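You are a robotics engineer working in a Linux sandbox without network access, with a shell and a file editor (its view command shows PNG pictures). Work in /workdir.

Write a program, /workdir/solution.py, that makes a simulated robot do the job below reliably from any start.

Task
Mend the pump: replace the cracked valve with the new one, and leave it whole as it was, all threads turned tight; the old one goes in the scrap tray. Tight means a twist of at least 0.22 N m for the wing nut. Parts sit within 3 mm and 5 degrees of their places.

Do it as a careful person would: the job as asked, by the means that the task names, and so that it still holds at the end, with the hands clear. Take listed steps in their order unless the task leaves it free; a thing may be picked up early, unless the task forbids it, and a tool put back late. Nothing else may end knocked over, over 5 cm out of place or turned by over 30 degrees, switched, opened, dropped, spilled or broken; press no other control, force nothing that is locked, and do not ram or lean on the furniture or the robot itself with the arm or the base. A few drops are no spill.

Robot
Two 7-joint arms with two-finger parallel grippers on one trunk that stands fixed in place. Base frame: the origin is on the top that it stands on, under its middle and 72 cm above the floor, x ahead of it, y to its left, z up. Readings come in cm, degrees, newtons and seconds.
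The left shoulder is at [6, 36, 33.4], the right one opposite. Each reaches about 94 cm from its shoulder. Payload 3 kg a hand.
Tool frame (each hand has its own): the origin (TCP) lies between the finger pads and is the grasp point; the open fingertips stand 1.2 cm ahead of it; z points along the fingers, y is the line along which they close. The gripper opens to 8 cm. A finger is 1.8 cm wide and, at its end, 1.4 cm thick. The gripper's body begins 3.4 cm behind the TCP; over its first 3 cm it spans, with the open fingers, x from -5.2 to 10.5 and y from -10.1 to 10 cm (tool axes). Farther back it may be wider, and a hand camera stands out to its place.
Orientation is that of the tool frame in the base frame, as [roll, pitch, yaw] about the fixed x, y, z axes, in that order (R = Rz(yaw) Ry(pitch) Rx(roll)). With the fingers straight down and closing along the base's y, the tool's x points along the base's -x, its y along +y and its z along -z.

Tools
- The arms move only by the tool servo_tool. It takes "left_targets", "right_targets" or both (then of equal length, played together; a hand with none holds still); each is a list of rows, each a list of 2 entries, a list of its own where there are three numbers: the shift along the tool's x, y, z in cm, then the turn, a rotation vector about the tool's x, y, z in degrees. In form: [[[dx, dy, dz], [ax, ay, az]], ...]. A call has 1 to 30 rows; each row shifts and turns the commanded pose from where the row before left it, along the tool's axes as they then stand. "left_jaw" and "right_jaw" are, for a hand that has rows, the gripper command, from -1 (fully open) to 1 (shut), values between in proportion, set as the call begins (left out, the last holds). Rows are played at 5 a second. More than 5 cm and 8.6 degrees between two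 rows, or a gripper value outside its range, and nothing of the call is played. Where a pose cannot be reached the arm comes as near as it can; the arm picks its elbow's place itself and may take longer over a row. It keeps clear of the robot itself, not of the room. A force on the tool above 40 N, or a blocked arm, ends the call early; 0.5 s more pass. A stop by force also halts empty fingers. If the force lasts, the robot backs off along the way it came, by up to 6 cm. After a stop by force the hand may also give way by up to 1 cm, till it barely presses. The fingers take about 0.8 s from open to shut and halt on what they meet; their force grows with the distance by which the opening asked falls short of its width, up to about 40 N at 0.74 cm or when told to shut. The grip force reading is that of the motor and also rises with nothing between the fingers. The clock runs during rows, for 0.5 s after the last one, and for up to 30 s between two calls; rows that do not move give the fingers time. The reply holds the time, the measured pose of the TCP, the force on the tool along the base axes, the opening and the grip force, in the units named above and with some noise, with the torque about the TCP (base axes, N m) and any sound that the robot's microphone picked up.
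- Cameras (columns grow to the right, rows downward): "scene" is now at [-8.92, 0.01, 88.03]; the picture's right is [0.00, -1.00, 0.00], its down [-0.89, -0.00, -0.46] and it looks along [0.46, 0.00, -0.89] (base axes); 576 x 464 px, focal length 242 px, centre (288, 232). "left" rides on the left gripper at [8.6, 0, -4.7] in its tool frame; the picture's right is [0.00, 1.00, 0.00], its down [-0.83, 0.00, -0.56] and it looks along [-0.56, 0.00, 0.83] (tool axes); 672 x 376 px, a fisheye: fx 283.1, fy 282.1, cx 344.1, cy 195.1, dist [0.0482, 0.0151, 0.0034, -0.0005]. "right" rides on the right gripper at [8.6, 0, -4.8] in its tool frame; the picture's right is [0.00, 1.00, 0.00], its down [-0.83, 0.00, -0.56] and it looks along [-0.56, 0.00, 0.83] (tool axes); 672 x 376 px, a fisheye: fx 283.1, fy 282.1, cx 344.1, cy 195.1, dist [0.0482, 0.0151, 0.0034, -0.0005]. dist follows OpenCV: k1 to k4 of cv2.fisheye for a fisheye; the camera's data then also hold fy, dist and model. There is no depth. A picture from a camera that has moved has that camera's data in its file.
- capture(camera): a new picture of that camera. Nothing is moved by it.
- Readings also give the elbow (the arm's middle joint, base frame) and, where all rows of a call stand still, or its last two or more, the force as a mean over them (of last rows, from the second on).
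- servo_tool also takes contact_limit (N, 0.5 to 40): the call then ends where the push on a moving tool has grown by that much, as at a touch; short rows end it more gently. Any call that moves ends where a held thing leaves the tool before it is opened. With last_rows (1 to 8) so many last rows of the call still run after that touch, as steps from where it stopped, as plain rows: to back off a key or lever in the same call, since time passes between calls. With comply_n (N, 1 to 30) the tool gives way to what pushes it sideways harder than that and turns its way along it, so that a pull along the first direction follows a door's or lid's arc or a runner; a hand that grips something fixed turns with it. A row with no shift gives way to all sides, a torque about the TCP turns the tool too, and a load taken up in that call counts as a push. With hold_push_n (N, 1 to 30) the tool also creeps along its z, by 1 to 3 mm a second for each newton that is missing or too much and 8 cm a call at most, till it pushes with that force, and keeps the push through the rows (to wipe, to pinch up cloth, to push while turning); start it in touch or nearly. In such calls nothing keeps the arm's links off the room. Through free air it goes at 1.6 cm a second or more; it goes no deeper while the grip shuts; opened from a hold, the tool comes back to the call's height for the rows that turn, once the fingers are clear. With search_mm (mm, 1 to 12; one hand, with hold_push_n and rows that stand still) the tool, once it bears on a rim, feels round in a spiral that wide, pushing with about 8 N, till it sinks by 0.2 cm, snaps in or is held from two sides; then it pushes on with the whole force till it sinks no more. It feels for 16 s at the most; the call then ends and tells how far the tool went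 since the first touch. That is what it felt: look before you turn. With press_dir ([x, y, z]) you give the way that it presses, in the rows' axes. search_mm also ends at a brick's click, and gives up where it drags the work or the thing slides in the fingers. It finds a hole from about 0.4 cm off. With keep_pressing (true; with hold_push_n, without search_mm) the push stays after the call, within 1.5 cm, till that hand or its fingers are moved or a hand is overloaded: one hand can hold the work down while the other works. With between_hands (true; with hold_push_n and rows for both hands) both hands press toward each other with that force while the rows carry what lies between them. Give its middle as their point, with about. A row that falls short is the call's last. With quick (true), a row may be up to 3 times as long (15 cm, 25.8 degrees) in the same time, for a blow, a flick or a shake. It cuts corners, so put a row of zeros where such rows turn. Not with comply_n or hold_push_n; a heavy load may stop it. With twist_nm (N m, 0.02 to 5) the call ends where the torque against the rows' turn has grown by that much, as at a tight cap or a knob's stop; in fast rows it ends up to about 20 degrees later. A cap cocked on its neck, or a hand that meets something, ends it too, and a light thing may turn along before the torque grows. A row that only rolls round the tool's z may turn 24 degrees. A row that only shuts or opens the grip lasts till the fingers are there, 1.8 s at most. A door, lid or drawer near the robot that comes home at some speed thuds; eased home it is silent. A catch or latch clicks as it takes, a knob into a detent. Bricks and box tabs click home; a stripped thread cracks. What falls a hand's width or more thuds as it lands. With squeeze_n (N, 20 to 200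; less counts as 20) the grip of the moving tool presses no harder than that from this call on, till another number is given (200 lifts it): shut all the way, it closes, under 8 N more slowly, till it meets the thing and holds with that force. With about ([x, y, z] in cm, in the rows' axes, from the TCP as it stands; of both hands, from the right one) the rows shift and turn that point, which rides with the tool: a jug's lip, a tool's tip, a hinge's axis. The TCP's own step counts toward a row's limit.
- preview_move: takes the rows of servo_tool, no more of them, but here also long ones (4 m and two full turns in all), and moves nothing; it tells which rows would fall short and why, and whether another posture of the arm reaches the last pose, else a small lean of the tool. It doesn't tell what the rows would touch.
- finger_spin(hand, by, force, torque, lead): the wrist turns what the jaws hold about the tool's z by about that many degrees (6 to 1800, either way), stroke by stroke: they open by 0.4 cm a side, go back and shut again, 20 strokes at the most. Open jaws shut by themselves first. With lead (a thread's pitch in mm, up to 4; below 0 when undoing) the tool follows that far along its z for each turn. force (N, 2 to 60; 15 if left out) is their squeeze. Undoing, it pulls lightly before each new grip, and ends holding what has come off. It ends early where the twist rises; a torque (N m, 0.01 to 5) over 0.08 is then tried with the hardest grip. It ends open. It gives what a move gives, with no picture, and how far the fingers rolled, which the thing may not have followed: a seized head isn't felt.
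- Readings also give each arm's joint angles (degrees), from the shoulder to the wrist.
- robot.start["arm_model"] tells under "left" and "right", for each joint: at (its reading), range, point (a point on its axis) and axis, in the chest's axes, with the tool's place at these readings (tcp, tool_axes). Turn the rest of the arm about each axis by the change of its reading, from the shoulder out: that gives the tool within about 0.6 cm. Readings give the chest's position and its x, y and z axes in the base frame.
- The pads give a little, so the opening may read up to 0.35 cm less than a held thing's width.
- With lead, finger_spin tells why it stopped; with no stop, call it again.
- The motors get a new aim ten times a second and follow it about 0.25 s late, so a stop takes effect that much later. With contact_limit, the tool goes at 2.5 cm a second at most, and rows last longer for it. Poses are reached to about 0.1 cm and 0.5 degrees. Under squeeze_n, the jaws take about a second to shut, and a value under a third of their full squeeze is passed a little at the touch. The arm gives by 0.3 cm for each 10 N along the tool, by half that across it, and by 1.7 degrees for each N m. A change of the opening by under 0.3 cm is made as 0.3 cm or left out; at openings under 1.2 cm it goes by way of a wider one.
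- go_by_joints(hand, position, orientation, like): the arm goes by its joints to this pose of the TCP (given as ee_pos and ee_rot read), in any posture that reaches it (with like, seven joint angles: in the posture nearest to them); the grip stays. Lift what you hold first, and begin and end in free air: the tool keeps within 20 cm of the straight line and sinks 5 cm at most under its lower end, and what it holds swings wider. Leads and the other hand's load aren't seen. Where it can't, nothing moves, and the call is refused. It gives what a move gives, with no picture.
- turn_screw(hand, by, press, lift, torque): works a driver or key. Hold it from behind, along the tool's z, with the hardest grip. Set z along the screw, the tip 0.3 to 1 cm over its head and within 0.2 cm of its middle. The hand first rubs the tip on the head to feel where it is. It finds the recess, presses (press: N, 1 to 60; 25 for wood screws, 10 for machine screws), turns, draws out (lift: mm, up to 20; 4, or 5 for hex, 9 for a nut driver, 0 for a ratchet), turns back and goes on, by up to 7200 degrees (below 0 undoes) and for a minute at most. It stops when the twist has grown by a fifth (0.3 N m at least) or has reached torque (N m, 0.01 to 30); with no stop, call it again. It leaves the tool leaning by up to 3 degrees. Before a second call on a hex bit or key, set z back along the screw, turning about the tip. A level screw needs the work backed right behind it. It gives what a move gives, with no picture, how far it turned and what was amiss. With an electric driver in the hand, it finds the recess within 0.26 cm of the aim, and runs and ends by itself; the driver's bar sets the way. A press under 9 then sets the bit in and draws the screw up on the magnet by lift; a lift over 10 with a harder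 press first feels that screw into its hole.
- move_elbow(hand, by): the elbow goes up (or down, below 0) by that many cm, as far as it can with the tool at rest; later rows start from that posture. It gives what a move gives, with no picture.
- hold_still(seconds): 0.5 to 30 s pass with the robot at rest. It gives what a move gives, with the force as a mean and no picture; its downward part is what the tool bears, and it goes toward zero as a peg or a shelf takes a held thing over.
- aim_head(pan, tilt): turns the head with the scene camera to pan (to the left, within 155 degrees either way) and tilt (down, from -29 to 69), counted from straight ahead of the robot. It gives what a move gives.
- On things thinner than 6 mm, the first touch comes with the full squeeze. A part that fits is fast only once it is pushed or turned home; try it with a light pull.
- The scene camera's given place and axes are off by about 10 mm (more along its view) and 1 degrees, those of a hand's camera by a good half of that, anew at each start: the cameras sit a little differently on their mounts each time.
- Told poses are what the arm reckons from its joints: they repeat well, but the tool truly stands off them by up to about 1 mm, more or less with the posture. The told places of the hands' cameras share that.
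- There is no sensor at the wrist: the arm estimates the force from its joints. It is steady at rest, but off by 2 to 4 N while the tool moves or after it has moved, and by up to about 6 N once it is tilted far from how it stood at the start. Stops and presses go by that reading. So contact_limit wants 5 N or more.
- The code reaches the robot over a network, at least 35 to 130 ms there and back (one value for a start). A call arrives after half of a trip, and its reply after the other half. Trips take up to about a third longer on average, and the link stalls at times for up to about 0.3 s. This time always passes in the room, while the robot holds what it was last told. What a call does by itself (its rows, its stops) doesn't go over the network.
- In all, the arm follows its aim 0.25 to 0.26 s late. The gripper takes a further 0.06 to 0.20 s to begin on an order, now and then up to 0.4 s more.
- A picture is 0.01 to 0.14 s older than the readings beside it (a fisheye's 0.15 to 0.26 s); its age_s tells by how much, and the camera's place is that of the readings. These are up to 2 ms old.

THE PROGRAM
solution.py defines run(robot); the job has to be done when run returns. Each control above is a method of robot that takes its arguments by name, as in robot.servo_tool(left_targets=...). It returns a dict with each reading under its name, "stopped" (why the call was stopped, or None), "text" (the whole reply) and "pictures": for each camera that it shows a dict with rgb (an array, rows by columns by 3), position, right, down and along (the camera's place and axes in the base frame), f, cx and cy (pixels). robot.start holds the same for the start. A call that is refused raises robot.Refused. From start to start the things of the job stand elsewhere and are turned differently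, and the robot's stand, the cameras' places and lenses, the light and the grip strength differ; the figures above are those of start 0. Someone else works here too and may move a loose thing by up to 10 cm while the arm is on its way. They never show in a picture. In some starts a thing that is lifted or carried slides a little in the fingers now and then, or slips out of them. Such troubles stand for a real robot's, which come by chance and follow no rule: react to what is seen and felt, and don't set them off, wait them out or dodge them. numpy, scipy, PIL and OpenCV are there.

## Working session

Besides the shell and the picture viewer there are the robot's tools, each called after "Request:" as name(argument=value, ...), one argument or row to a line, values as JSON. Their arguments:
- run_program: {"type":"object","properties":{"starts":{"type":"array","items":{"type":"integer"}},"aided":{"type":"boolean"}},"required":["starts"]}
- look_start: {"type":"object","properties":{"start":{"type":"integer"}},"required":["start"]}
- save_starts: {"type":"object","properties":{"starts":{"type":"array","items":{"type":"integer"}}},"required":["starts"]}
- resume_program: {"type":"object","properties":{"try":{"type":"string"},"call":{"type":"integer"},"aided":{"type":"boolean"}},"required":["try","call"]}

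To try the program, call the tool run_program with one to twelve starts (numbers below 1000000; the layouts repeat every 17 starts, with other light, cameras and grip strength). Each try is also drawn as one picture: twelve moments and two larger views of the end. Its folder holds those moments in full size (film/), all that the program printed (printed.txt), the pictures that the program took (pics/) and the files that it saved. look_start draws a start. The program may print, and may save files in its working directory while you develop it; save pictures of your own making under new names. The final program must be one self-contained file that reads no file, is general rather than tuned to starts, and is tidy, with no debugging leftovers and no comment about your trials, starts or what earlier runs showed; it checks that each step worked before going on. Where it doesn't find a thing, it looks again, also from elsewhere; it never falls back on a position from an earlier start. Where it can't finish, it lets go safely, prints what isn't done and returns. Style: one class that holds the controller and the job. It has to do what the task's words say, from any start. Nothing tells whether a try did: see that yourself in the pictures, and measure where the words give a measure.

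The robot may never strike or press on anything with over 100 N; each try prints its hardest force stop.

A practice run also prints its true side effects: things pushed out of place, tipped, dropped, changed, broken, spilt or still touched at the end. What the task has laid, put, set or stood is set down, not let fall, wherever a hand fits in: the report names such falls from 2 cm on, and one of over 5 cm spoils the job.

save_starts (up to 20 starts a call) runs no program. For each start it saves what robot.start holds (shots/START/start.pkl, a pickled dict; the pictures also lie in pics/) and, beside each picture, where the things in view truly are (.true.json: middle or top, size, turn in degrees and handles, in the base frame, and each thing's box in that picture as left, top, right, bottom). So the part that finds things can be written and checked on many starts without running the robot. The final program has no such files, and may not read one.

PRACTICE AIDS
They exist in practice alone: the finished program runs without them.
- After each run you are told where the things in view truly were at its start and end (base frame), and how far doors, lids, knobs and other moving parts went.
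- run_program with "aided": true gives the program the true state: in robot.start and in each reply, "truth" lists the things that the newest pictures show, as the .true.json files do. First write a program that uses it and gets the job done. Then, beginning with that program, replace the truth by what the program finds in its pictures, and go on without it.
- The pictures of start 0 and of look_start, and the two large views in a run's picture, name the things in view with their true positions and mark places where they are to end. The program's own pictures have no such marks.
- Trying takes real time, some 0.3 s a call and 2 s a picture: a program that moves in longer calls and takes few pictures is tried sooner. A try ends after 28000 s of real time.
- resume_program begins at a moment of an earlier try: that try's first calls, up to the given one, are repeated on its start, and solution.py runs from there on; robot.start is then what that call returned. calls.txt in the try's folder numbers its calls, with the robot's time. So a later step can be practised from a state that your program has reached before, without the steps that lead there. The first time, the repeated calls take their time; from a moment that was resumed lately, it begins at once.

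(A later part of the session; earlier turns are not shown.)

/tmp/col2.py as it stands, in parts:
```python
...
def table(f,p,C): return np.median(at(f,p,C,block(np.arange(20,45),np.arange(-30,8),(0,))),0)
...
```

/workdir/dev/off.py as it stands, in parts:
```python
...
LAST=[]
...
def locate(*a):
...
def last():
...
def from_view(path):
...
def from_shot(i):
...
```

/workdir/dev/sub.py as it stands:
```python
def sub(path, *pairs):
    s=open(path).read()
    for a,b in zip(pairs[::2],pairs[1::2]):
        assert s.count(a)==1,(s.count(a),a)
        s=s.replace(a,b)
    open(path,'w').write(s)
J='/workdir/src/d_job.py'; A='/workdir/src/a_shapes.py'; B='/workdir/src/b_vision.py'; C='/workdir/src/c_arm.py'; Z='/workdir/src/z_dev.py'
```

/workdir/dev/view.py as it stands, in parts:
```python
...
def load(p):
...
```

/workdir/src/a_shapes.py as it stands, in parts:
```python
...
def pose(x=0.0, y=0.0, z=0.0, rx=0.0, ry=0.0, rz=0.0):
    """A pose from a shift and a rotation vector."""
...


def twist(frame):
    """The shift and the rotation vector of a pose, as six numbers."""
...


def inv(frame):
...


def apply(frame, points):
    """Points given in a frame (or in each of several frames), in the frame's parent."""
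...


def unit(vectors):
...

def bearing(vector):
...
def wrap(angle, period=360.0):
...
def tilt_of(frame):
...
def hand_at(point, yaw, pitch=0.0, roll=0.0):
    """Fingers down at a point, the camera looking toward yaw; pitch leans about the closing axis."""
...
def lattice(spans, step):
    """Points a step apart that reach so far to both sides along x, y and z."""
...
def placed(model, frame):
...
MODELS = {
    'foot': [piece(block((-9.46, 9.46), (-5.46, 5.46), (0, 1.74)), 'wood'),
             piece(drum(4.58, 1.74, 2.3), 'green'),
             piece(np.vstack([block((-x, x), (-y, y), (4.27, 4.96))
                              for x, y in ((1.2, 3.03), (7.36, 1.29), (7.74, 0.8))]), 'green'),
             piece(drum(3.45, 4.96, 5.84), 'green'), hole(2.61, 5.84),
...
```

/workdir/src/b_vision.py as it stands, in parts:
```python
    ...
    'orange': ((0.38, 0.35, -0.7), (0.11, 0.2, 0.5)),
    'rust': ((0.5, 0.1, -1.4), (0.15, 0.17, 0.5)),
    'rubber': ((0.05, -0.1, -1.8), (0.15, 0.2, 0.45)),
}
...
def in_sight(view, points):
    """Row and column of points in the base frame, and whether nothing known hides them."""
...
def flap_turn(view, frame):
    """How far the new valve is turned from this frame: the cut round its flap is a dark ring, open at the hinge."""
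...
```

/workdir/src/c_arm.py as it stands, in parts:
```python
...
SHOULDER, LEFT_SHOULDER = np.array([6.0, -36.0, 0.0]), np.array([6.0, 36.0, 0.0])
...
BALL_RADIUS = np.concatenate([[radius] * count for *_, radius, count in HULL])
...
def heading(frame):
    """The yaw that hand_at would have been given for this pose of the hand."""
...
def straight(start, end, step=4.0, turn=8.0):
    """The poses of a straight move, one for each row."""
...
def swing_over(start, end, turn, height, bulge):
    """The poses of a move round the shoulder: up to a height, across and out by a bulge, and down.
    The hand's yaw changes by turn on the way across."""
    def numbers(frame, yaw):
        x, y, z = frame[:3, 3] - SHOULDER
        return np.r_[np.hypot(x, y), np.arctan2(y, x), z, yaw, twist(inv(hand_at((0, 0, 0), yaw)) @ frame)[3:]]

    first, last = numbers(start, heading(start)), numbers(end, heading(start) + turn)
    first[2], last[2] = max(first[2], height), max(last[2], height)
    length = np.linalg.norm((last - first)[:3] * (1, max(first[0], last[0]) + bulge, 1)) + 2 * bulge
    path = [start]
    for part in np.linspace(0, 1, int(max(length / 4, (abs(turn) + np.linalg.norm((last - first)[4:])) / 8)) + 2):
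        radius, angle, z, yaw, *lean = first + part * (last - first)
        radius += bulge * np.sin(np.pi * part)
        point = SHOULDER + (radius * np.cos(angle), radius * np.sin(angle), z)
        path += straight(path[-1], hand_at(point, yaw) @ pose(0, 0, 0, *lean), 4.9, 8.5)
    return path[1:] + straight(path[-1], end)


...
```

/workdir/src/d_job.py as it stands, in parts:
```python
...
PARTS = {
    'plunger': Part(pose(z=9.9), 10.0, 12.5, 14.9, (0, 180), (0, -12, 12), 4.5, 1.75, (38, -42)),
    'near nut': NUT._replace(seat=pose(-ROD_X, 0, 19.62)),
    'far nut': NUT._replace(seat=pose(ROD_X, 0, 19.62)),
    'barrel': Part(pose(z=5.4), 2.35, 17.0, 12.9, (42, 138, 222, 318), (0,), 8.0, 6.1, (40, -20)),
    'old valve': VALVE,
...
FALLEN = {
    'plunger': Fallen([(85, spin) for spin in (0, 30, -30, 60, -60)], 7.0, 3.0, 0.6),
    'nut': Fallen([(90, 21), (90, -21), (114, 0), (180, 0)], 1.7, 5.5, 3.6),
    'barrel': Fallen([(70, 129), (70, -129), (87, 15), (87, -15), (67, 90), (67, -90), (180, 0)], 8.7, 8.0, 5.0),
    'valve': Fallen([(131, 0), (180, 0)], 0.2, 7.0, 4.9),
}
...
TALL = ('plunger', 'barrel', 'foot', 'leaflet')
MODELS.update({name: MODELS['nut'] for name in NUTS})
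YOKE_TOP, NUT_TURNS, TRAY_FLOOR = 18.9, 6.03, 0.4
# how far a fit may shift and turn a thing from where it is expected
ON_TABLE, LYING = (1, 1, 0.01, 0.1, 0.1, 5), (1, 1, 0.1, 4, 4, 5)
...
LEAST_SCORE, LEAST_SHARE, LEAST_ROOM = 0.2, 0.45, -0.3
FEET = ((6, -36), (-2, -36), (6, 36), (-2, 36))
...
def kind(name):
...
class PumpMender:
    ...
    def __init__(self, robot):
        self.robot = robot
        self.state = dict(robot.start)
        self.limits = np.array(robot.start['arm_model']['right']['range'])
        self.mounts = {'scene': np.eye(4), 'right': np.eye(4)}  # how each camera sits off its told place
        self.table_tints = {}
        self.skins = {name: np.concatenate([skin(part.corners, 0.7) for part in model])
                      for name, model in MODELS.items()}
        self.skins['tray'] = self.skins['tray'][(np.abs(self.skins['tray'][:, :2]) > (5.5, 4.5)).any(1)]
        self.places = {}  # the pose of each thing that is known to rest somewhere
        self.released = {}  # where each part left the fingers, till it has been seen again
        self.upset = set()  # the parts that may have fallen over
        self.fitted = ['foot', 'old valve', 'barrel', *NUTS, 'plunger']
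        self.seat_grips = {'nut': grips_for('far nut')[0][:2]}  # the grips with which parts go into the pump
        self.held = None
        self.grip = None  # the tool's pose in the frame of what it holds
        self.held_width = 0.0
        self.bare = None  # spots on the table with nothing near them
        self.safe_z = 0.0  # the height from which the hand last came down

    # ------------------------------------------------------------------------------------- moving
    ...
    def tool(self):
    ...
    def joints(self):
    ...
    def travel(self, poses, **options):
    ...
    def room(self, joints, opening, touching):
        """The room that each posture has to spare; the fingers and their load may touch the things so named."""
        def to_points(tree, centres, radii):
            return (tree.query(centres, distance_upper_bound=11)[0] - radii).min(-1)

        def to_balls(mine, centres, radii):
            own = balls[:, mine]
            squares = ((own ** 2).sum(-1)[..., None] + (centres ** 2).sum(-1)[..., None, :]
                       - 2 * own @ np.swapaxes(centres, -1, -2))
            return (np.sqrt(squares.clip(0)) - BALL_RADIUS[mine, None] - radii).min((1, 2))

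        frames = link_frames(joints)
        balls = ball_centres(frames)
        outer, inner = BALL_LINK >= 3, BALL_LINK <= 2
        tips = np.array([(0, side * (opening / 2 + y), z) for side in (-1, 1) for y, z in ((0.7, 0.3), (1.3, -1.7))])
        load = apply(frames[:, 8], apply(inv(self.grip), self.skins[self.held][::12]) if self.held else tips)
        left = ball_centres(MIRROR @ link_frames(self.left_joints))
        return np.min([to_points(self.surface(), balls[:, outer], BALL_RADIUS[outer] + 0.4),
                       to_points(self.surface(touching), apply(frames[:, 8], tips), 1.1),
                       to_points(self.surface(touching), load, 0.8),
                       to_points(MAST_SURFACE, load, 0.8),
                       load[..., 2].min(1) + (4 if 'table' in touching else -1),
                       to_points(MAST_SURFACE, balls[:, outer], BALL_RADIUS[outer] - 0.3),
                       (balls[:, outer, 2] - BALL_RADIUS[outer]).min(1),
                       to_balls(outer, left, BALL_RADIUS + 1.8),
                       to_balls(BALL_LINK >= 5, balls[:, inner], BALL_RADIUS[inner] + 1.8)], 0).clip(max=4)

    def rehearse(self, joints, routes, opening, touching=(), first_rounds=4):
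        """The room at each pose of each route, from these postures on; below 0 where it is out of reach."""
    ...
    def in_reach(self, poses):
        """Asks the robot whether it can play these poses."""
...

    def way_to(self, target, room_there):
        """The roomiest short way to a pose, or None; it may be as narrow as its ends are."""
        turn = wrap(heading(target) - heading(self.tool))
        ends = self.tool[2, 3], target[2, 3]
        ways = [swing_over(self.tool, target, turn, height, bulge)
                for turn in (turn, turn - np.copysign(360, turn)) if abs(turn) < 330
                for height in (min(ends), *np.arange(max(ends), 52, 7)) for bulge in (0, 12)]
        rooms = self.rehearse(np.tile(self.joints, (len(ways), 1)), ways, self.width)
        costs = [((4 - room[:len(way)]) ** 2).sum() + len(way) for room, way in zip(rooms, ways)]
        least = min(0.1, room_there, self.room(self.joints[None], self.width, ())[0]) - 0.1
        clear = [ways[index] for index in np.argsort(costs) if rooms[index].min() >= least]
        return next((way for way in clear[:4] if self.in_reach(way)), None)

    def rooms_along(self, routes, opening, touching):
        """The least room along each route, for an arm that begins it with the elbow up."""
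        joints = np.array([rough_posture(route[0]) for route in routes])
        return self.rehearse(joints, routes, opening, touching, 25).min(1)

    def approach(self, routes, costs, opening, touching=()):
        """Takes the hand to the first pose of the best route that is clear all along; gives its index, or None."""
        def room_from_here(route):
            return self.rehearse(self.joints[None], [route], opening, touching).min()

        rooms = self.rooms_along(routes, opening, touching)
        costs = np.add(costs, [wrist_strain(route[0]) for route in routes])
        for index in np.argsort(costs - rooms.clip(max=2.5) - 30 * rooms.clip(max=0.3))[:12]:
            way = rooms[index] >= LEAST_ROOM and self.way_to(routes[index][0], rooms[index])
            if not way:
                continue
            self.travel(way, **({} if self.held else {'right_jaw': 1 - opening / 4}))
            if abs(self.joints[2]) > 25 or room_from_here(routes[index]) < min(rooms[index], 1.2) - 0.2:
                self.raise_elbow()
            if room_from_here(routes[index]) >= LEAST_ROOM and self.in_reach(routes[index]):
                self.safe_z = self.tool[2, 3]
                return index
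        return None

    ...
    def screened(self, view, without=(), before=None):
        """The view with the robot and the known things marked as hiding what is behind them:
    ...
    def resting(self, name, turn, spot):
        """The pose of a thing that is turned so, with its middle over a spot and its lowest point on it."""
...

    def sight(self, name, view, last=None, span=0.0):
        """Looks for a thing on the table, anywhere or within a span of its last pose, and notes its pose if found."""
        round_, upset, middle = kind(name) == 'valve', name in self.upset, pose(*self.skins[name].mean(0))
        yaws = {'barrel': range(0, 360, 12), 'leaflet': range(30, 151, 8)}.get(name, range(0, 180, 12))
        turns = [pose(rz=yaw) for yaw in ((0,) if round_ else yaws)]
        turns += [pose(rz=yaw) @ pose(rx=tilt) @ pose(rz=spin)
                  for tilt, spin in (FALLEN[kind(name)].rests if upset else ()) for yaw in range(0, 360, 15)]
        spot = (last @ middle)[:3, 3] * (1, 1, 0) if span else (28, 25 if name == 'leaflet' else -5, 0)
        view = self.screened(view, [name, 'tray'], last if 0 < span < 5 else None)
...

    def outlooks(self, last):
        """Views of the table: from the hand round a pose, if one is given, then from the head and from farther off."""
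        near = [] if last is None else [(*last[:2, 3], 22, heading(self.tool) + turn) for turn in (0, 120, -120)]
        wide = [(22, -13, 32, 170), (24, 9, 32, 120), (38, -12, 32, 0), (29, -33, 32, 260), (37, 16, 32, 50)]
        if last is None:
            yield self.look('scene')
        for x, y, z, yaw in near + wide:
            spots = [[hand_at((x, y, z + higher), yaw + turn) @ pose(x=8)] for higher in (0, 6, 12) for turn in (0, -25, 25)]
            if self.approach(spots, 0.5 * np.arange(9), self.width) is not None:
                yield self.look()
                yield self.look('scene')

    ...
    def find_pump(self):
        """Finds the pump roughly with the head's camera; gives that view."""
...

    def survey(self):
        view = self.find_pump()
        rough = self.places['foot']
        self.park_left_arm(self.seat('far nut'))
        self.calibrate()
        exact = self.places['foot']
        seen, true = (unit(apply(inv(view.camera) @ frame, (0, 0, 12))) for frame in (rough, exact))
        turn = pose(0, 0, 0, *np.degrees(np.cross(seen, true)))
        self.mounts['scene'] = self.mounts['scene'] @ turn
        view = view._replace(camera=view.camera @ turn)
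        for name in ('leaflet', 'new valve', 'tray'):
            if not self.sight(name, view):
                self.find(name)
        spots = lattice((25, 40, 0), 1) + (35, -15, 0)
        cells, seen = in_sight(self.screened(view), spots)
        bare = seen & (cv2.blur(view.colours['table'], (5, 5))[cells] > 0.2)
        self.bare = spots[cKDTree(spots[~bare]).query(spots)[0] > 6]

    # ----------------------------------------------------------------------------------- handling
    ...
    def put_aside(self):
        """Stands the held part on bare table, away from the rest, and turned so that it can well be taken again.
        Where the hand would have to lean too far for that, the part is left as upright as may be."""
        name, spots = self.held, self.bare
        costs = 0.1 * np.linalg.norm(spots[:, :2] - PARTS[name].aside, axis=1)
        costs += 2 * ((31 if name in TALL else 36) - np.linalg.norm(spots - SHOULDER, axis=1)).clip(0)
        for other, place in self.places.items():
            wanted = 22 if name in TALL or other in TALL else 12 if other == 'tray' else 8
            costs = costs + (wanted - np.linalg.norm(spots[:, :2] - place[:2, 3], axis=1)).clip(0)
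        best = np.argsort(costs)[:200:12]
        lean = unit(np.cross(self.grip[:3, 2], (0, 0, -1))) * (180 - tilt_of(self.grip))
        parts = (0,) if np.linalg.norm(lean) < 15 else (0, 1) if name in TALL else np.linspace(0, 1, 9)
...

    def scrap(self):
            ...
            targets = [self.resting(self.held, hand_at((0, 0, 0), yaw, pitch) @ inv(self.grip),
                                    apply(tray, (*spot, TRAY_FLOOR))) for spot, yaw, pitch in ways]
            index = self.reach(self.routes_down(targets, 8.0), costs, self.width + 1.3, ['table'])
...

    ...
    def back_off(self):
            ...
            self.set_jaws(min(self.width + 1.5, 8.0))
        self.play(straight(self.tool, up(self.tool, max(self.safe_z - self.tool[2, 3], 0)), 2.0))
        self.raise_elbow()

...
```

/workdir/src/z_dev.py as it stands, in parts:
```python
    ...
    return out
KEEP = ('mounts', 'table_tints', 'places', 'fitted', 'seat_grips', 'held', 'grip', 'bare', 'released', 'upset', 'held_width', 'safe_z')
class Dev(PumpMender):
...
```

View /tmp/a.png

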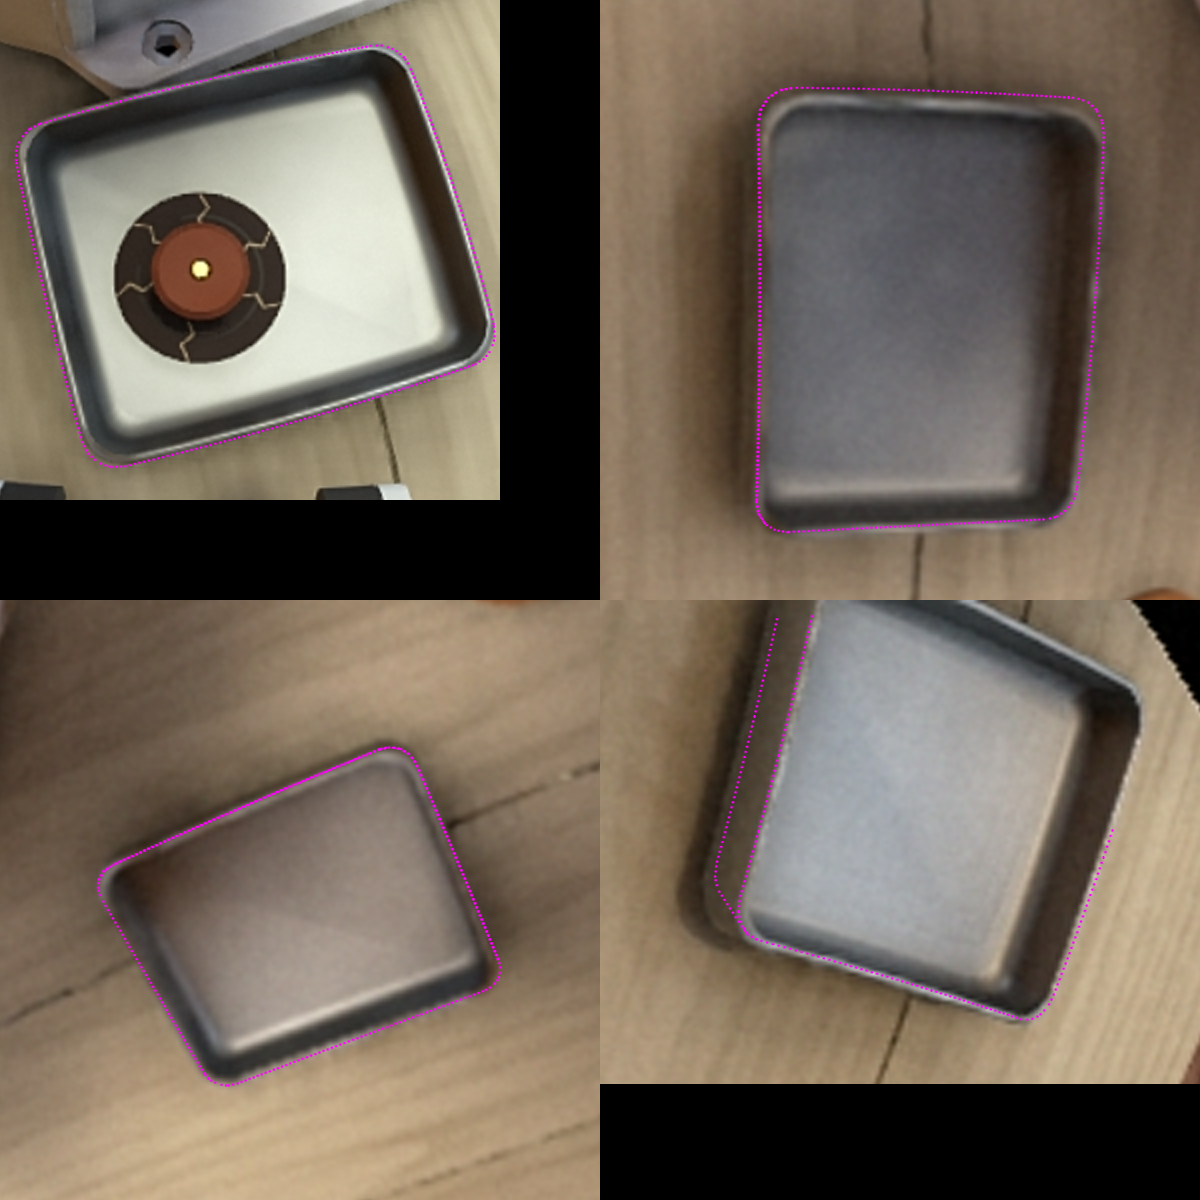

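```bash
cd /workdir && cp src/d_job.py dev/d_job_v2.py && python - <<'E'
exec(open('dev/sub.py').read())
sub(B,"""    'rust': ((0.5, 0.1, -1.4), (0.15, 0.17, 0.5)),
    'rubber': ((0.05, -0.1, -1.8), (0.15, 0.2, 0.45)),""","""    'rust': ((0.48, 0.09, -0.9), (0.12, 0.13, 0.55)),
    'rubber': ((0.08, -0.1, -1.35), (0.1, 0.14, 0.5)),""")
sub(C,"""    The hand's yaw changes by turn on the way across.\"\"\"
    def numbers(frame, yaw):
        x, y, z = frame[:3, 3] - SHOULDER
        return np.r_[np.hypot(x, y), np.arctan2(y, x), z, yaw, twist(inv(hand_at((0, 0, 0), yaw)) @ frame)[3:]]
""","""    The hand's yaw changes by turn on the way across; its lean is reckoned from the shoulder.\"\"\"
    def numbers(frame, yaw):
        x, y, z = frame[:3, 3] - SHOULDER
        outward = pose(rz=bearing((x, y)))
        lean = twist(inv(outward) @ frame @ inv(hand_at((0, 0, 0), yaw)) @ outward)[3:]
        return np.r_[np.hypot(x, y), np.arctan2(y, x), z, yaw, lean]
""","""        radius += bulge * np.sin(np.pi * part)
        point = SHOULDER + (radius * np.cos(angle), radius * np.sin(angle), z)
        path += straight(path[-1], hand_at(point, yaw) @ pose(0, 0, 0, *lean), 4.9, 8.5)
""","""        outward, radius = np.degrees(angle), radius + bulge * np.sin(np.pi * part)
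        frame = pose(*SHOULDER, rz=outward) @ pose(radius, 0, z, *lean) @ hand_at((0, 0, 0), yaw - outward)
        path += straight(path[-1], frame, 4.9, 8.5)
""")
sub(J,
"""YOKE_TOP, NUT_TURNS, TRAY_FLOOR = 18.9, 6.03, 0.4
""","""YOKE_TOP, NUT_TURNS = 18.9, 6.03
FLOORS = {'foot': ((9.46, 5.46), 1.74), 'tray': ((5.6, 4.6), 0.4)}  # half sizes and heights
""",
"""        self.safe_z = 0.0  # the height from which the hand last came down
""","""        self.wall = np.inf  # how far ahead the table ends
        self.trail = [self.tool]  # the way by which the hand came
""",
"""                       (balls[:, outer, 2] - BALL_RADIUS[outer]).min(1),
""","""                       (balls[:, outer, 2] - BALL_RADIUS[outer]).min(1),
                       self.wall - np.c_[balls[..., 0] + BALL_RADIUS, load[..., 0]].max(1),
                       (75 - np.abs(joints[:, 2])) / 10,
""",
"""        \"\"\"The room that each posture has to spare; the fingers and their load may touch the things so named.\"\"\"""",
"""        \"\"\"The room that each posture has to spare; an elbow that swings far out counts as a lack of it.
        The fingers and their load may touch the things so named.\"\"\"""",
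"""    def way_to(self, target, room_there):
        \"\"\"The roomiest short way to a pose, or None; it may be as narrow as its ends are.\"\"\"
        turn = wrap(heading(target) - heading(self.tool))
        ends = self.tool[2, 3], target[2, 3]
        ways = [swing_over(self.tool, target, turn, height, bulge)
                for turn in (turn, turn - np.copysign(360, turn)) if abs(turn) < 330
                for height in (min(ends), *np.arange(max(ends), 52, 7)) for bulge in (0, 12)]
        rooms = self.rehearse(np.tile(self.joints, (len(ways), 1)), ways, self.width)
        costs = [((4 - room[:len(way)]) ** 2).sum() + len(way) for room, way in zip(rooms, ways)]
        least = min(0.1, room_there, self.room(self.joints[None], self.width, ())[0]) - 0.1
        clear = [ways[index] for index in np.argsort(costs) if rooms[index].min() >= least]
        return next((way for way in clear[:4] if self.in_reach(way)), None)
""","""    def way_to(self, target, room_there):
        \"\"\"The roomiest short way to a pose, or None; it may be as narrow as its ends are.
        If there is none from here, the hand first goes part of the way back by which it came.\"\"\"
        least = min(0.1, room_there, self.room(self.joints[None], self.width, ())[0]) - 0.1
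        back = straight(self.tool, self.trail[-1]) + self.trail[:len(self.trail) // 3:-1]
        for lead in ([self.tool], back):
            turn = wrap(heading(target) - heading(lead[-1]))
            ends = lead[-1][2, 3], target[2, 3]
            ways = [lead + swing_over(lead[-1], target, turn, height, bulge)
                    for turn in (turn, turn - np.copysign(360, turn)) if abs(turn) < 330
                    for height in (min(ends), *np.arange(max(ends), 52, 7)) for bulge in (0, 12)]
            rooms = self.rehearse(np.tile(self.joints, (len(ways), 1)), ways, self.width)
            costs = [((4 - room[:len(way)]) ** 2).sum() + len(way) for room, way in zip(rooms, ways)]
            for index in [index for index in np.argsort(costs) if rooms[index].min() >= least][:4]:
                if self.in_reach(ways[index]):
                    return ways[index]
        return None
""",
"""            self.travel(way, **({} if self.held else {'right_jaw': 1 - opening / 4}))
""","""            self.trail = [self.tool]
            self.travel(way, **({} if self.held else {'right_jaw': 1 - opening / 4}))
            self.trail = way
""",
"""                self.safe_z = self.tool[2, 3]
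""","",
"""max(self.safe_z - self.tool[2, 3], 0)""","""max(self.trail[-1][2, 3] - self.tool[2, 3], 0)""",
"""apply(tray, (*spot, TRAY_FLOOR)))""","""apply(tray, (*spot, FLOORS['tray'][1])))""",
"""        costs += 2 * ((31 if name in TALL else 36) - np.linalg.norm(spots - SHOULDER, axis=1)).clip(0)
""","""        costs += 2 * ((31 if name in TALL else 36) - np.linalg.norm(spots - SHOULDER, axis=1)).clip(0)
        costs += 2 * (spots[:, 0] + 15 - self.wall).clip(0)
""",
"""        spots = lattice((25, 40, 0), 1) + (35, -15, 0)
        cells, seen = in_sight(self.screened(view), spots)
        bare = seen & (cv2.blur(view.colours['table'], (5, 5))[cells] > 0.2)
        self.bare = spots[cKDTree(spots[~bare]).query(spots)[0] > 6]
""","""        self.find_table(view)
""",
"""    def survey(self):
        view = self.find_pump()
""","""    def find_table(self, view):
        \"\"\"Notes where the table is bare, and where it ends at the wall.\"\"\"
        spots = lattice((40, 40, 0), 1) + (50, -15, 0)
        cells, seen = in_sight(self.screened(view), spots)
        top = seen & (cv2.blur(view.colours['table'], (5, 5))[cells] > 0.2)
        self.bare = spots[cKDTree(spots[~top]).query(spots)[0] > 6]
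        if not len(self.bare):
            raise RuntimeError('cannot see a free place on the table')
        self.wall = self.bare[:, 0].max() + 6

    def survey(self):
        view = self.find_pump()
        self.find_table(view)
""")
s=open(J).read()
a=s.index("    def sight(self, name, view"); b=s.index("    def outlooks(")
s=s[:a]+'''    def floor(self, point):
        """The height of what is under a point: the pump's board, the tray's floor or the table."""
        under = [height for name, (size, height) in FLOORS.items()
                 if name in self.places and (np.abs(apply(inv(self.places[name]), point)[:2]) < size).all()]
        return max(under, default=0.0)

    def seek(self, name, view, spot, spans):
        """The best fit of a thing that rests near a spot in any way that it can; its frame is at its middle."""
        middle = pose(*self.skins[name].mean(0))
        yaws = {'barrel': range(0, 360, 12), 'leaflet': range(30, 151, 8)}.get(name, range(0, 180, 12))
        rests = [[pose(rz=yaw) for yaw in ((0,) if kind(name) == 'valve' else yaws)]]
        rests += [[pose(rz=yaw) @ pose(rx=tilt) @ pose(rz=spin) for yaw in range(0, 360, 15)]
                  for tilt, spin in (FALLEN[kind(name)].rests if name in self.upset else ())]
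        model, step = placed(MODELS[name], inv(middle)), {'leaflet': 1.5, 'nut': 0.3}.get(kind(name), 0.5)
        return max((locate(model, [self.resting(name, turn, spot) @ middle for turn in turns], spans, step,
                           [(0, 0, 12)], view, LYING if name in self.upset else ON_TABLE, 6 if turns is rests[0] else 3)
                    for turns in rests), key=merit)

    def sight(self, name, view, last=None, span=0.0):
        """Looks for a thing on the table, anywhere or within a span of its last pose, and notes its pose if found."""
        middle = self.skins[name].mean(0)
        spot = apply(last, middle) if span else np.array((28.0, 25 if name == 'leaflet' else -5, 0))
        level = self.floor(spot) if span and name in PARTS else 0.0
        view = self.screened(view, [name, *(FLOORS if name in self.upset else ['tray'])],
                             last if 0 < span < 5 else None)
        found = self.seek(name, view, (*spot[:2], level), (span, span, 0) if span else (33, 45, 0))
        ray = view.camera[:3, 3] - found.frame[:3, 3]
        for height in [height for _, height in FLOORS.values()] + [0.0] if name in PARTS else ():
            spot = found.frame[:3, 3] + ray * (height - level) / ray[2]
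            if self.floor(spot) == height:
                found = found if height == level else self.seek(name, view, (*spot[:2], height), (1, 1, 0))
                level = height
                break
        frame = found.frame @ pose(*-middle)
        around = apply(frame, self.skins[name])
        around = around[around[:, 2] < around[:, 2].min() + 0.3] * (1, 1, 0)
        cells, seen = in_sight(view, around + 3 * unit(around - found.frame[:3, 3] * (1, 1, 0)))
        on_table = span or level or (view.colours['table'][cells][seen] > 0.5).sum() > 0.4 * seen.sum()
        at_feet = min(np.linalg.norm(frame[:2, 3] - foot) for foot in FEET) < 9
        least_score, least_share = (0.38, 0.6) if name == 'tray' and not span else (LEAST_SCORE, LEAST_SHARE)
        if at_feet or not on_table or found.score < least_score or found.share < least_share:
            return False
        if tilt_of(frame) < 15:
            self.upset.discard(name)
            frame = pose(*frame[:2, 3], level, rz=bearing(frame[:3, 0]))
            if name == 'new valve':
                frame = frame @ pose(rz=flap_turn(view, frame))
            elif span and name != 'barrel':
                turn = bearing(last[:3, 0]) - bearing(frame[:3, 0])
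                frame = frame @ pose(rz=turn if name == 'old valve' else 180 * round(turn / 180))
        self.places[name] = frame
        return True

'''+s[b:]
open(J,'w').write(s)
sub(Z,"'held_width', 'safe_z')","'held_width', 'wall', 'trail')")
E
cat > dev/t5.py <<'E'
exec(open('/workdir/dev/off.py').read())
out=[]
for i in range(17):
    m,view,d=from_shot(i); m.find_table(view); out.append((i,int(m.places['foot'][0,3]),m.wall,len(m.bare)))
print(out)
def truth(d,name):
    key={'old valve':'cracked valve','tray':'scrap tray','plunger':'pump plunger','barrel':'pump barrel'}.get(name,'wing nut' if 'nut' in name else name)
    return [t for t in d['truth'] if t['name']==key]
for p,name in (('019_start104/view_178','old valve'),('019_start105/view_179','old valve'),('019_start117/view_176','old valve'),('019_start102/view_327','old valve'),('019_start110/view_79','near nut'),('019_start115/view_86','near nut'),*((f'019_start102/view_{n}','tray') for n in (177,187,198,208,219,322))):
    m,view,d=from_view(f'/workdir/runs/{p}.pkl'); last=m.released.get(name,m.places.get(name))
    for span in (2,13,0):
        LAST.clear(); ok=m.sight(name,view,last,span); b=max((r for r,t in LAST),key=merit)
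        print(p,name,span,ok,twist(m.places[name])[:3] if ok else '',f'tilt {tilt_of(b.frame):.0f} yaw {bearing(b.frame[:3,0]):.0f} sc {b.score:.2f} sh {b.share:.2f} t {sum(t for r,t in LAST):.1f}',[(t['centre'],t['yaw'],t.get('tilt')) for t in truth(d,name)][-1:])
        if ok: break
E
export OMP_NUM_THREADS=1; python dev/t5.py
```

```text
[(0, 17, np.int64(86), 2293), (1, 11, np.int64(68), 2053), (2, 12, np.int64(58), 1972), (3, 12, np.int64(61), 2047), (4, 12, np.int64(63), 1935), (5, 12, np.int64(61), 2264), (6, 11, np.int64(59), 2206), (7, 12, np.int64(60), 2373), (8, 12, np.int64(61), 2361), (9, 12, np.int64(60), 2344), (10, 11, np.int64(59), 2182), (11, 17, np.int64(66), 2450), (12, 16, np.int64(64), 2159), (13, 17, np.int64(66), 2495), (14, 12, np.int64(61), 2259), (15, 17, np.int64(70), 2164), (16, 12, np.int64(60), 2240)]
019_start104/view_178 old valve 2 True [  5.74 -20.63   0.4 ] tilt 0 yaw 6 sc 0.37 sh 0.98 t 0.3 [([5.8, -20.6, 1.5], -146.0, 0)]
019_start105/view_179 old valve 2 True [  2.21 -20.02   0.4 ] tilt 0 yaw -20 sc 0.49 sh 0.89 t 0.3 [([2.2, -19.9, 1.5], -87.0, 0)]
019_start117/view_176 old valve 2 True [  8.88 -15.79   0.4 ] tilt 0 yaw -21 sc 0.48 sh 0.97 t 0.3 [([8.9, -15.8, 1.5], -150.0, 0)]
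019_start102/view_327 old valve 2 True [ 35.45 -20.38   0.  ] tilt 1 yaw -9 sc 0.60 sh 0.82 t 0.3 [([35.4, -20.4, 1.1], -135.0, 0)]
019_start110/view_79 near nut 2 True [29.65  2.72  2.35] tilt 179 yaw -47 sc 0.20 sh 0.68 t 0.7 [([28.9, 3.2, 1.2], 117.0, 0)]
019_start115/view_86 near nut 2 False  tilt 90 yaw 177 sc 0.00 sh 0.18 t 0.7 [([14.3, 1.3, 0.7], 131.0, 114)]
019_start115/view_86 near nut 13 False  tilt 91 yaw -134 sc 0.08 sh 0.67 t 3.1 [([14.3, 1.3, 0.7], 131.0, 114)]
019_start115/view_86 near nut 0 True [14.64  2.2   0.88] tilt 92 yaw -32 sc 0.59 sh 0.87 t 11.1 [([14.3, 1.3, 0.7], 131.0, 114)]
019_start102/view_177 tray 2 True [ 21.41 -23.19   0.  ] tilt 0 yaw 87 sc 0.30 sh 0.76 t 0.2 [([21.5, -23.0, 1.1], -92.0, 0)]
019_start102/view_187 tray 2 True [ 20.84 -23.2    0.  ] tilt 0 yaw 88 sc 0.24 sh 0.60 t 0.2 [([21.5, -23.0, 1.1], -92.0, 0)]
019_start102/view_198 tray 2 True [ 20.89 -23.19   0.  ] tilt 0 yaw 88 sc 0.28 sh 0.56 t 0.2 [([21.5, -23.0, 1.1], -92.0, 0)]
019_start102/view_208 tray 2 True [ 21.39 -23.21   0.  ] tilt 0 yaw 87 sc 0.28 sh 0.78 t 0.2 [([21.5, -23.0, 1.1], -92.0, 0)]
019_start102/view_219 tray 2 True [ 22.05 -22.19   0.  ] tilt 0 yaw -3 sc 0.24 sh 0.60 t 0.2 [([21.5, -23.0, 1.1], -92.0, 0)]
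019_start102/view_322 tray 2 False  tilt 0 yaw -2 sc 0.19 sh 0.58 t 0.2 [([21.5, -23.0, 1.1], -92.0, 0)]
019_start102/view_322 tray 13 False  tilt 0 yaw -2 sc 0.19 sh 0.58 t 0.4 [([21.5, -23.0, 1.1], -92.0, 0)]
019_start102/view_322 tray 0 False  tilt 0 yaw 88 sc 0.22 sh 0.55 t 0.9 [([21.5, -23.0, 1.1], -92.0, 0)]
```

```bash
cd /workdir; ls; wc -l src/*; cat src/build.sh
```

```text
__pycache__
dev
pics
runs
shots
solution.py
src
start0
  166 src/a_shapes.py
  223 src/b_vision.py
    7 src/build.sh
  135 src/c_arm.py
  869 src/d_job.py
   98 src/z_dev.py
 1498 total
#!/bin/sh
# build.sh [dev [experiment.py]]
cd /workdir
cat src/a_shapes.py src/b_vision.py src/c_arm.py src/d_job.py > solution.py
[ "$1" = dev ] && cat src/z_dev.py >> solution.py
[ -n "$2" ] && cat "$2" >> solution.py
python -m py_compile solution.py && echo built $1 $(wc -l < solution.py) lines
```

```bash
cd /workdir; cat src/a_shapes*.py
```

```text
"""Mends the rain barrel pump with the right arm.

The pump is taken apart (plunger, wing nuts, barrel), the cracked valve goes into the scrap tray,
the new one into the seat, and the pump is put together again in the leaflet's order.

Things are found by their colour and then located by fitting the edges of simple solid models to the
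pictures. Moves are checked against a model of both arms and of what stands on the table before they
are played. Lengths are in cm, angles in degrees, and poses are 4x4 matrices in the base frame.
"""
from collections import namedtuple
from functools import lru_cache, partial
from itertools import product

import cv2
import numpy as np
from scipy.optimize import least_squares
from scipy.spatial import ConvexHull, cKDTree
from scipy.spatial.transform import Rotation

# ------------------------------------------------------------------------------------------ poses


def pose(x=0.0, y=0.0, z=0.0, rx=0.0, ry=0.0, rz=0.0):
    """A pose from a shift and a rotation vector."""
    out = np.eye(4)
    out[:3, :3] = Rotation.from_rotvec([rx, ry, rz], degrees=True).as_matrix()
    out[:3, 3] = x, y, z
    return out


def twist(frame):
    """The shift and the rotation vector of a pose, as six numbers."""
    return np.r_[frame[:3, 3], Rotation.from_matrix(frame[:3, :3]).as_rotvec(degrees=True)]


def inv(frame):
    return np.linalg.inv(frame)


def apply(frame, points):
    """Points given in a frame (or in each of several frames), in the frame's parent."""
    turned = np.asarray(points, float) @ np.swapaxes(frame[..., :3, :3], -1, -2)
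    return turned + (frame[:3, 3] if frame.ndim == 2 else frame[..., None, :3, 3])


def unit(vectors):
    return vectors / (np.linalg.norm(vectors, axis=-1, keepdims=True) + 1e-12)


def bearing(vector):
    return np.degrees(np.arctan2(vector[1], vector[0]))


def wrap(angle, period=360.0):
    return (angle + period / 2) % period - period / 2


def tilt_of(frame):
    return np.degrees(np.arccos(np.clip(frame[2, 2], -1, 1)))


def hand_at(point, yaw, pitch=0.0, roll=0.0):
    """Fingers down at a point, the camera looking toward yaw; pitch leans about the closing axis."""
    return pose(*point[:3], rz=yaw) @ pose(ry=180) @ pose(rx=roll, ry=pitch)


def up(frame, height):
    return pose(z=height) @ frame


def nudged(frame, change):
    """The frame shifted, and turned about its own origin, along the base axes."""
    return pose(*(frame[:3, 3] + change[:3]), *change[3:]) @ pose(*-frame[:3, 3]) @ frame


def apart(first, second):
    """The distance and the angle between two poses."""
    change = twist(inv(first) @ second)
    return np.linalg.norm(change[:3]), np.linalg.norm(change[3:])


def close(first, second, distance, angle):
    return bool(np.all(np.less(apart(first, second), (distance, angle))))


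def level_gap(first, second):
    """The distance between two poses as seen from above."""
    return np.linalg.norm((first - second)[:2, 3])


def lattice(spans, step):
    """Points a step apart that reach so far to both sides along x, y and z."""
    axes = [step * np.arange(-round(span / step), round(span / step) + 1) for span in spans]
    return np.stack(np.meshgrid(*axes, indexing='ij'), -1).reshape(-1, 3)


# ----------------------------------------------------------------------------------------- models
# The pump's frame lies on the table under the barrel: x runs through the tie rods, y along the spout.
# A loose part has its origin in the middle of its underside.

ROD_X, ROD_TOP = 6.4, 20.33

Piece = namedtuple('Piece', 'corners edges sides planes colour')


def piece(corners, colour=''):
    """A convex piece: its edges, the two faces at each edge, and all its faces."""
    hull = ConvexHull(corners)
    faces = hull.equations
    found = np.array([(triangle[k - 1], triangle[k - 2], i, other)
                      for i, triangle in enumerate(hull.simplices)
                      for k, other in enumerate(hull.neighbors[i])
                      if other > i and faces[i, :3] @ faces[other, :3] < 0.9999])
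    return Piece(corners[hull.vertices], corners[found[:, :2]], faces[found[:, 2:]],
                 np.unique(faces.round(5), axis=0), colour)


def drum(radius, bottom, top, x=0.0, y=0.0, sides=32):
    angles = np.arange(sides) * 2 * np.pi / sides
    radius *= 1 + np.pi ** 2 / (3 * sides ** 2)
    return np.array([(x + radius * np.cos(a), y + radius * np.sin(a), z) for z in (bottom, top) for a in angles])


def block(xs, ys, zs):
    return np.array([(x, y, z) for x in xs for y in ys for z in zs], float)


def hole(radius, z, x=0.0):
    """The rim of a hole, drawn on the face at height z."""
    return piece(drum(radius, z - 0.03, z + 0.002, x))


def placed(model, frame):
    return [piece(apply(frame, part.corners), part.colour) for part in model]


WING = ((0.75, 0.3), (1.47, 0.8), (1.89, 1.98), (1.63, 2.35), (1.13, 2.35), (0.75, 1.1))
KNOB = np.r_[drum(1.3, 0.34, 1.82), drum(1.09, 1.82, 2.04)]
MODELS = {
    'foot': [piece(block((-9.46, 9.46), (-5.46, 5.46), (0, 1.74)), 'wood'),
             piece(drum(4.58, 1.74, 2.3), 'green'),
             piece(np.vstack([block((-x, x), (-y, y), (4.27, 4.96))
                              for x, y in ((1.2, 3.03), (7.36, 1.29), (7.74, 0.8))]), 'green'),
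             piece(drum(3.45, 4.96, 5.84), 'green'), hole(2.61, 5.84),
             *(piece(drum(0.4, 5.4, ROD_TOP, x, sides=16)) for x in (-ROD_X, ROD_X))],
    'barrel': [piece(drum(2.5, 0, 11.0), 'brass'),
               piece(drum(3.08, 11.0, 14.5), 'green'), hole(2.48, 14.5),
               piece(block((-7.85, 7.85), (-1.36, 1.36), (12.58, 13.5)), 'green'),
               *(hole(0.51, 13.5, x) for x in (-ROD_X, ROD_X)),
               piece(drum(0.81, 2.5, 7.4, y=12.2, sides=16)[:, [0, 2, 1]], 'green'),
               piece(drum(0.78, 9.4, 11.4, y=8.4, sides=16), 'green')],
    'plunger': [piece(drum(2.12, 0, 1.5), 'orange'), piece(drum(0.3, 1.5, 14.5, sides=12)),
                piece(drum(3.0, 10.0, 10.37), 'green'),
                piece(np.r_[drum(0.9, -3.3, 3.3, x=15.15, sides=20),
                            drum(0.6, -3.6, 3.6, x=15.15, sides=20)][:, ::-1], 'wood')],
    'nut': [piece(drum(0.845, 0, 1.1, sides=24), 'brass'), hole(0.42, 1.1),
            *(piece(np.array([(side * x, y, z) for x, z in WING for y in (-0.19, 0.19)]), 'brass')
              for side in (-1, 1))],
    'old valve': [piece(drum(2.5, 0, 0.34), 'rubber'), piece(KNOB, 'rust')],
    'new valve': [piece(drum(2.5, 0, 0.34), 'orange'), piece(KNOB), hole(1.09, 2.04)],
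    'tray': [piece(np.vstack([drum(0.9, 0, 2.15, x, y, 16) for x in (-5.05, 5.05) for y in (-4.0, 4.0)]), 'steel')],
    'leaflet': [piece(np.r_[block((-21, 21), (9.4, 9.6), (0,)), block((-21, 21), (-5.6, -5.4), (26.5,))], 'paper'),
                piece(block((-21, 21), (-9.6, 9.4), (0, 0.1)))],
    'finger': [piece(block((-0.95, 0.95), (0, 1.5), (-0.7, 1.25))),
               piece(np.r_[block((-1, 1), (0.8, 1.8), (-0.6,)), block((-1.1, 1.1), (1.4, 3.0), (-3.4,))])],
}
```

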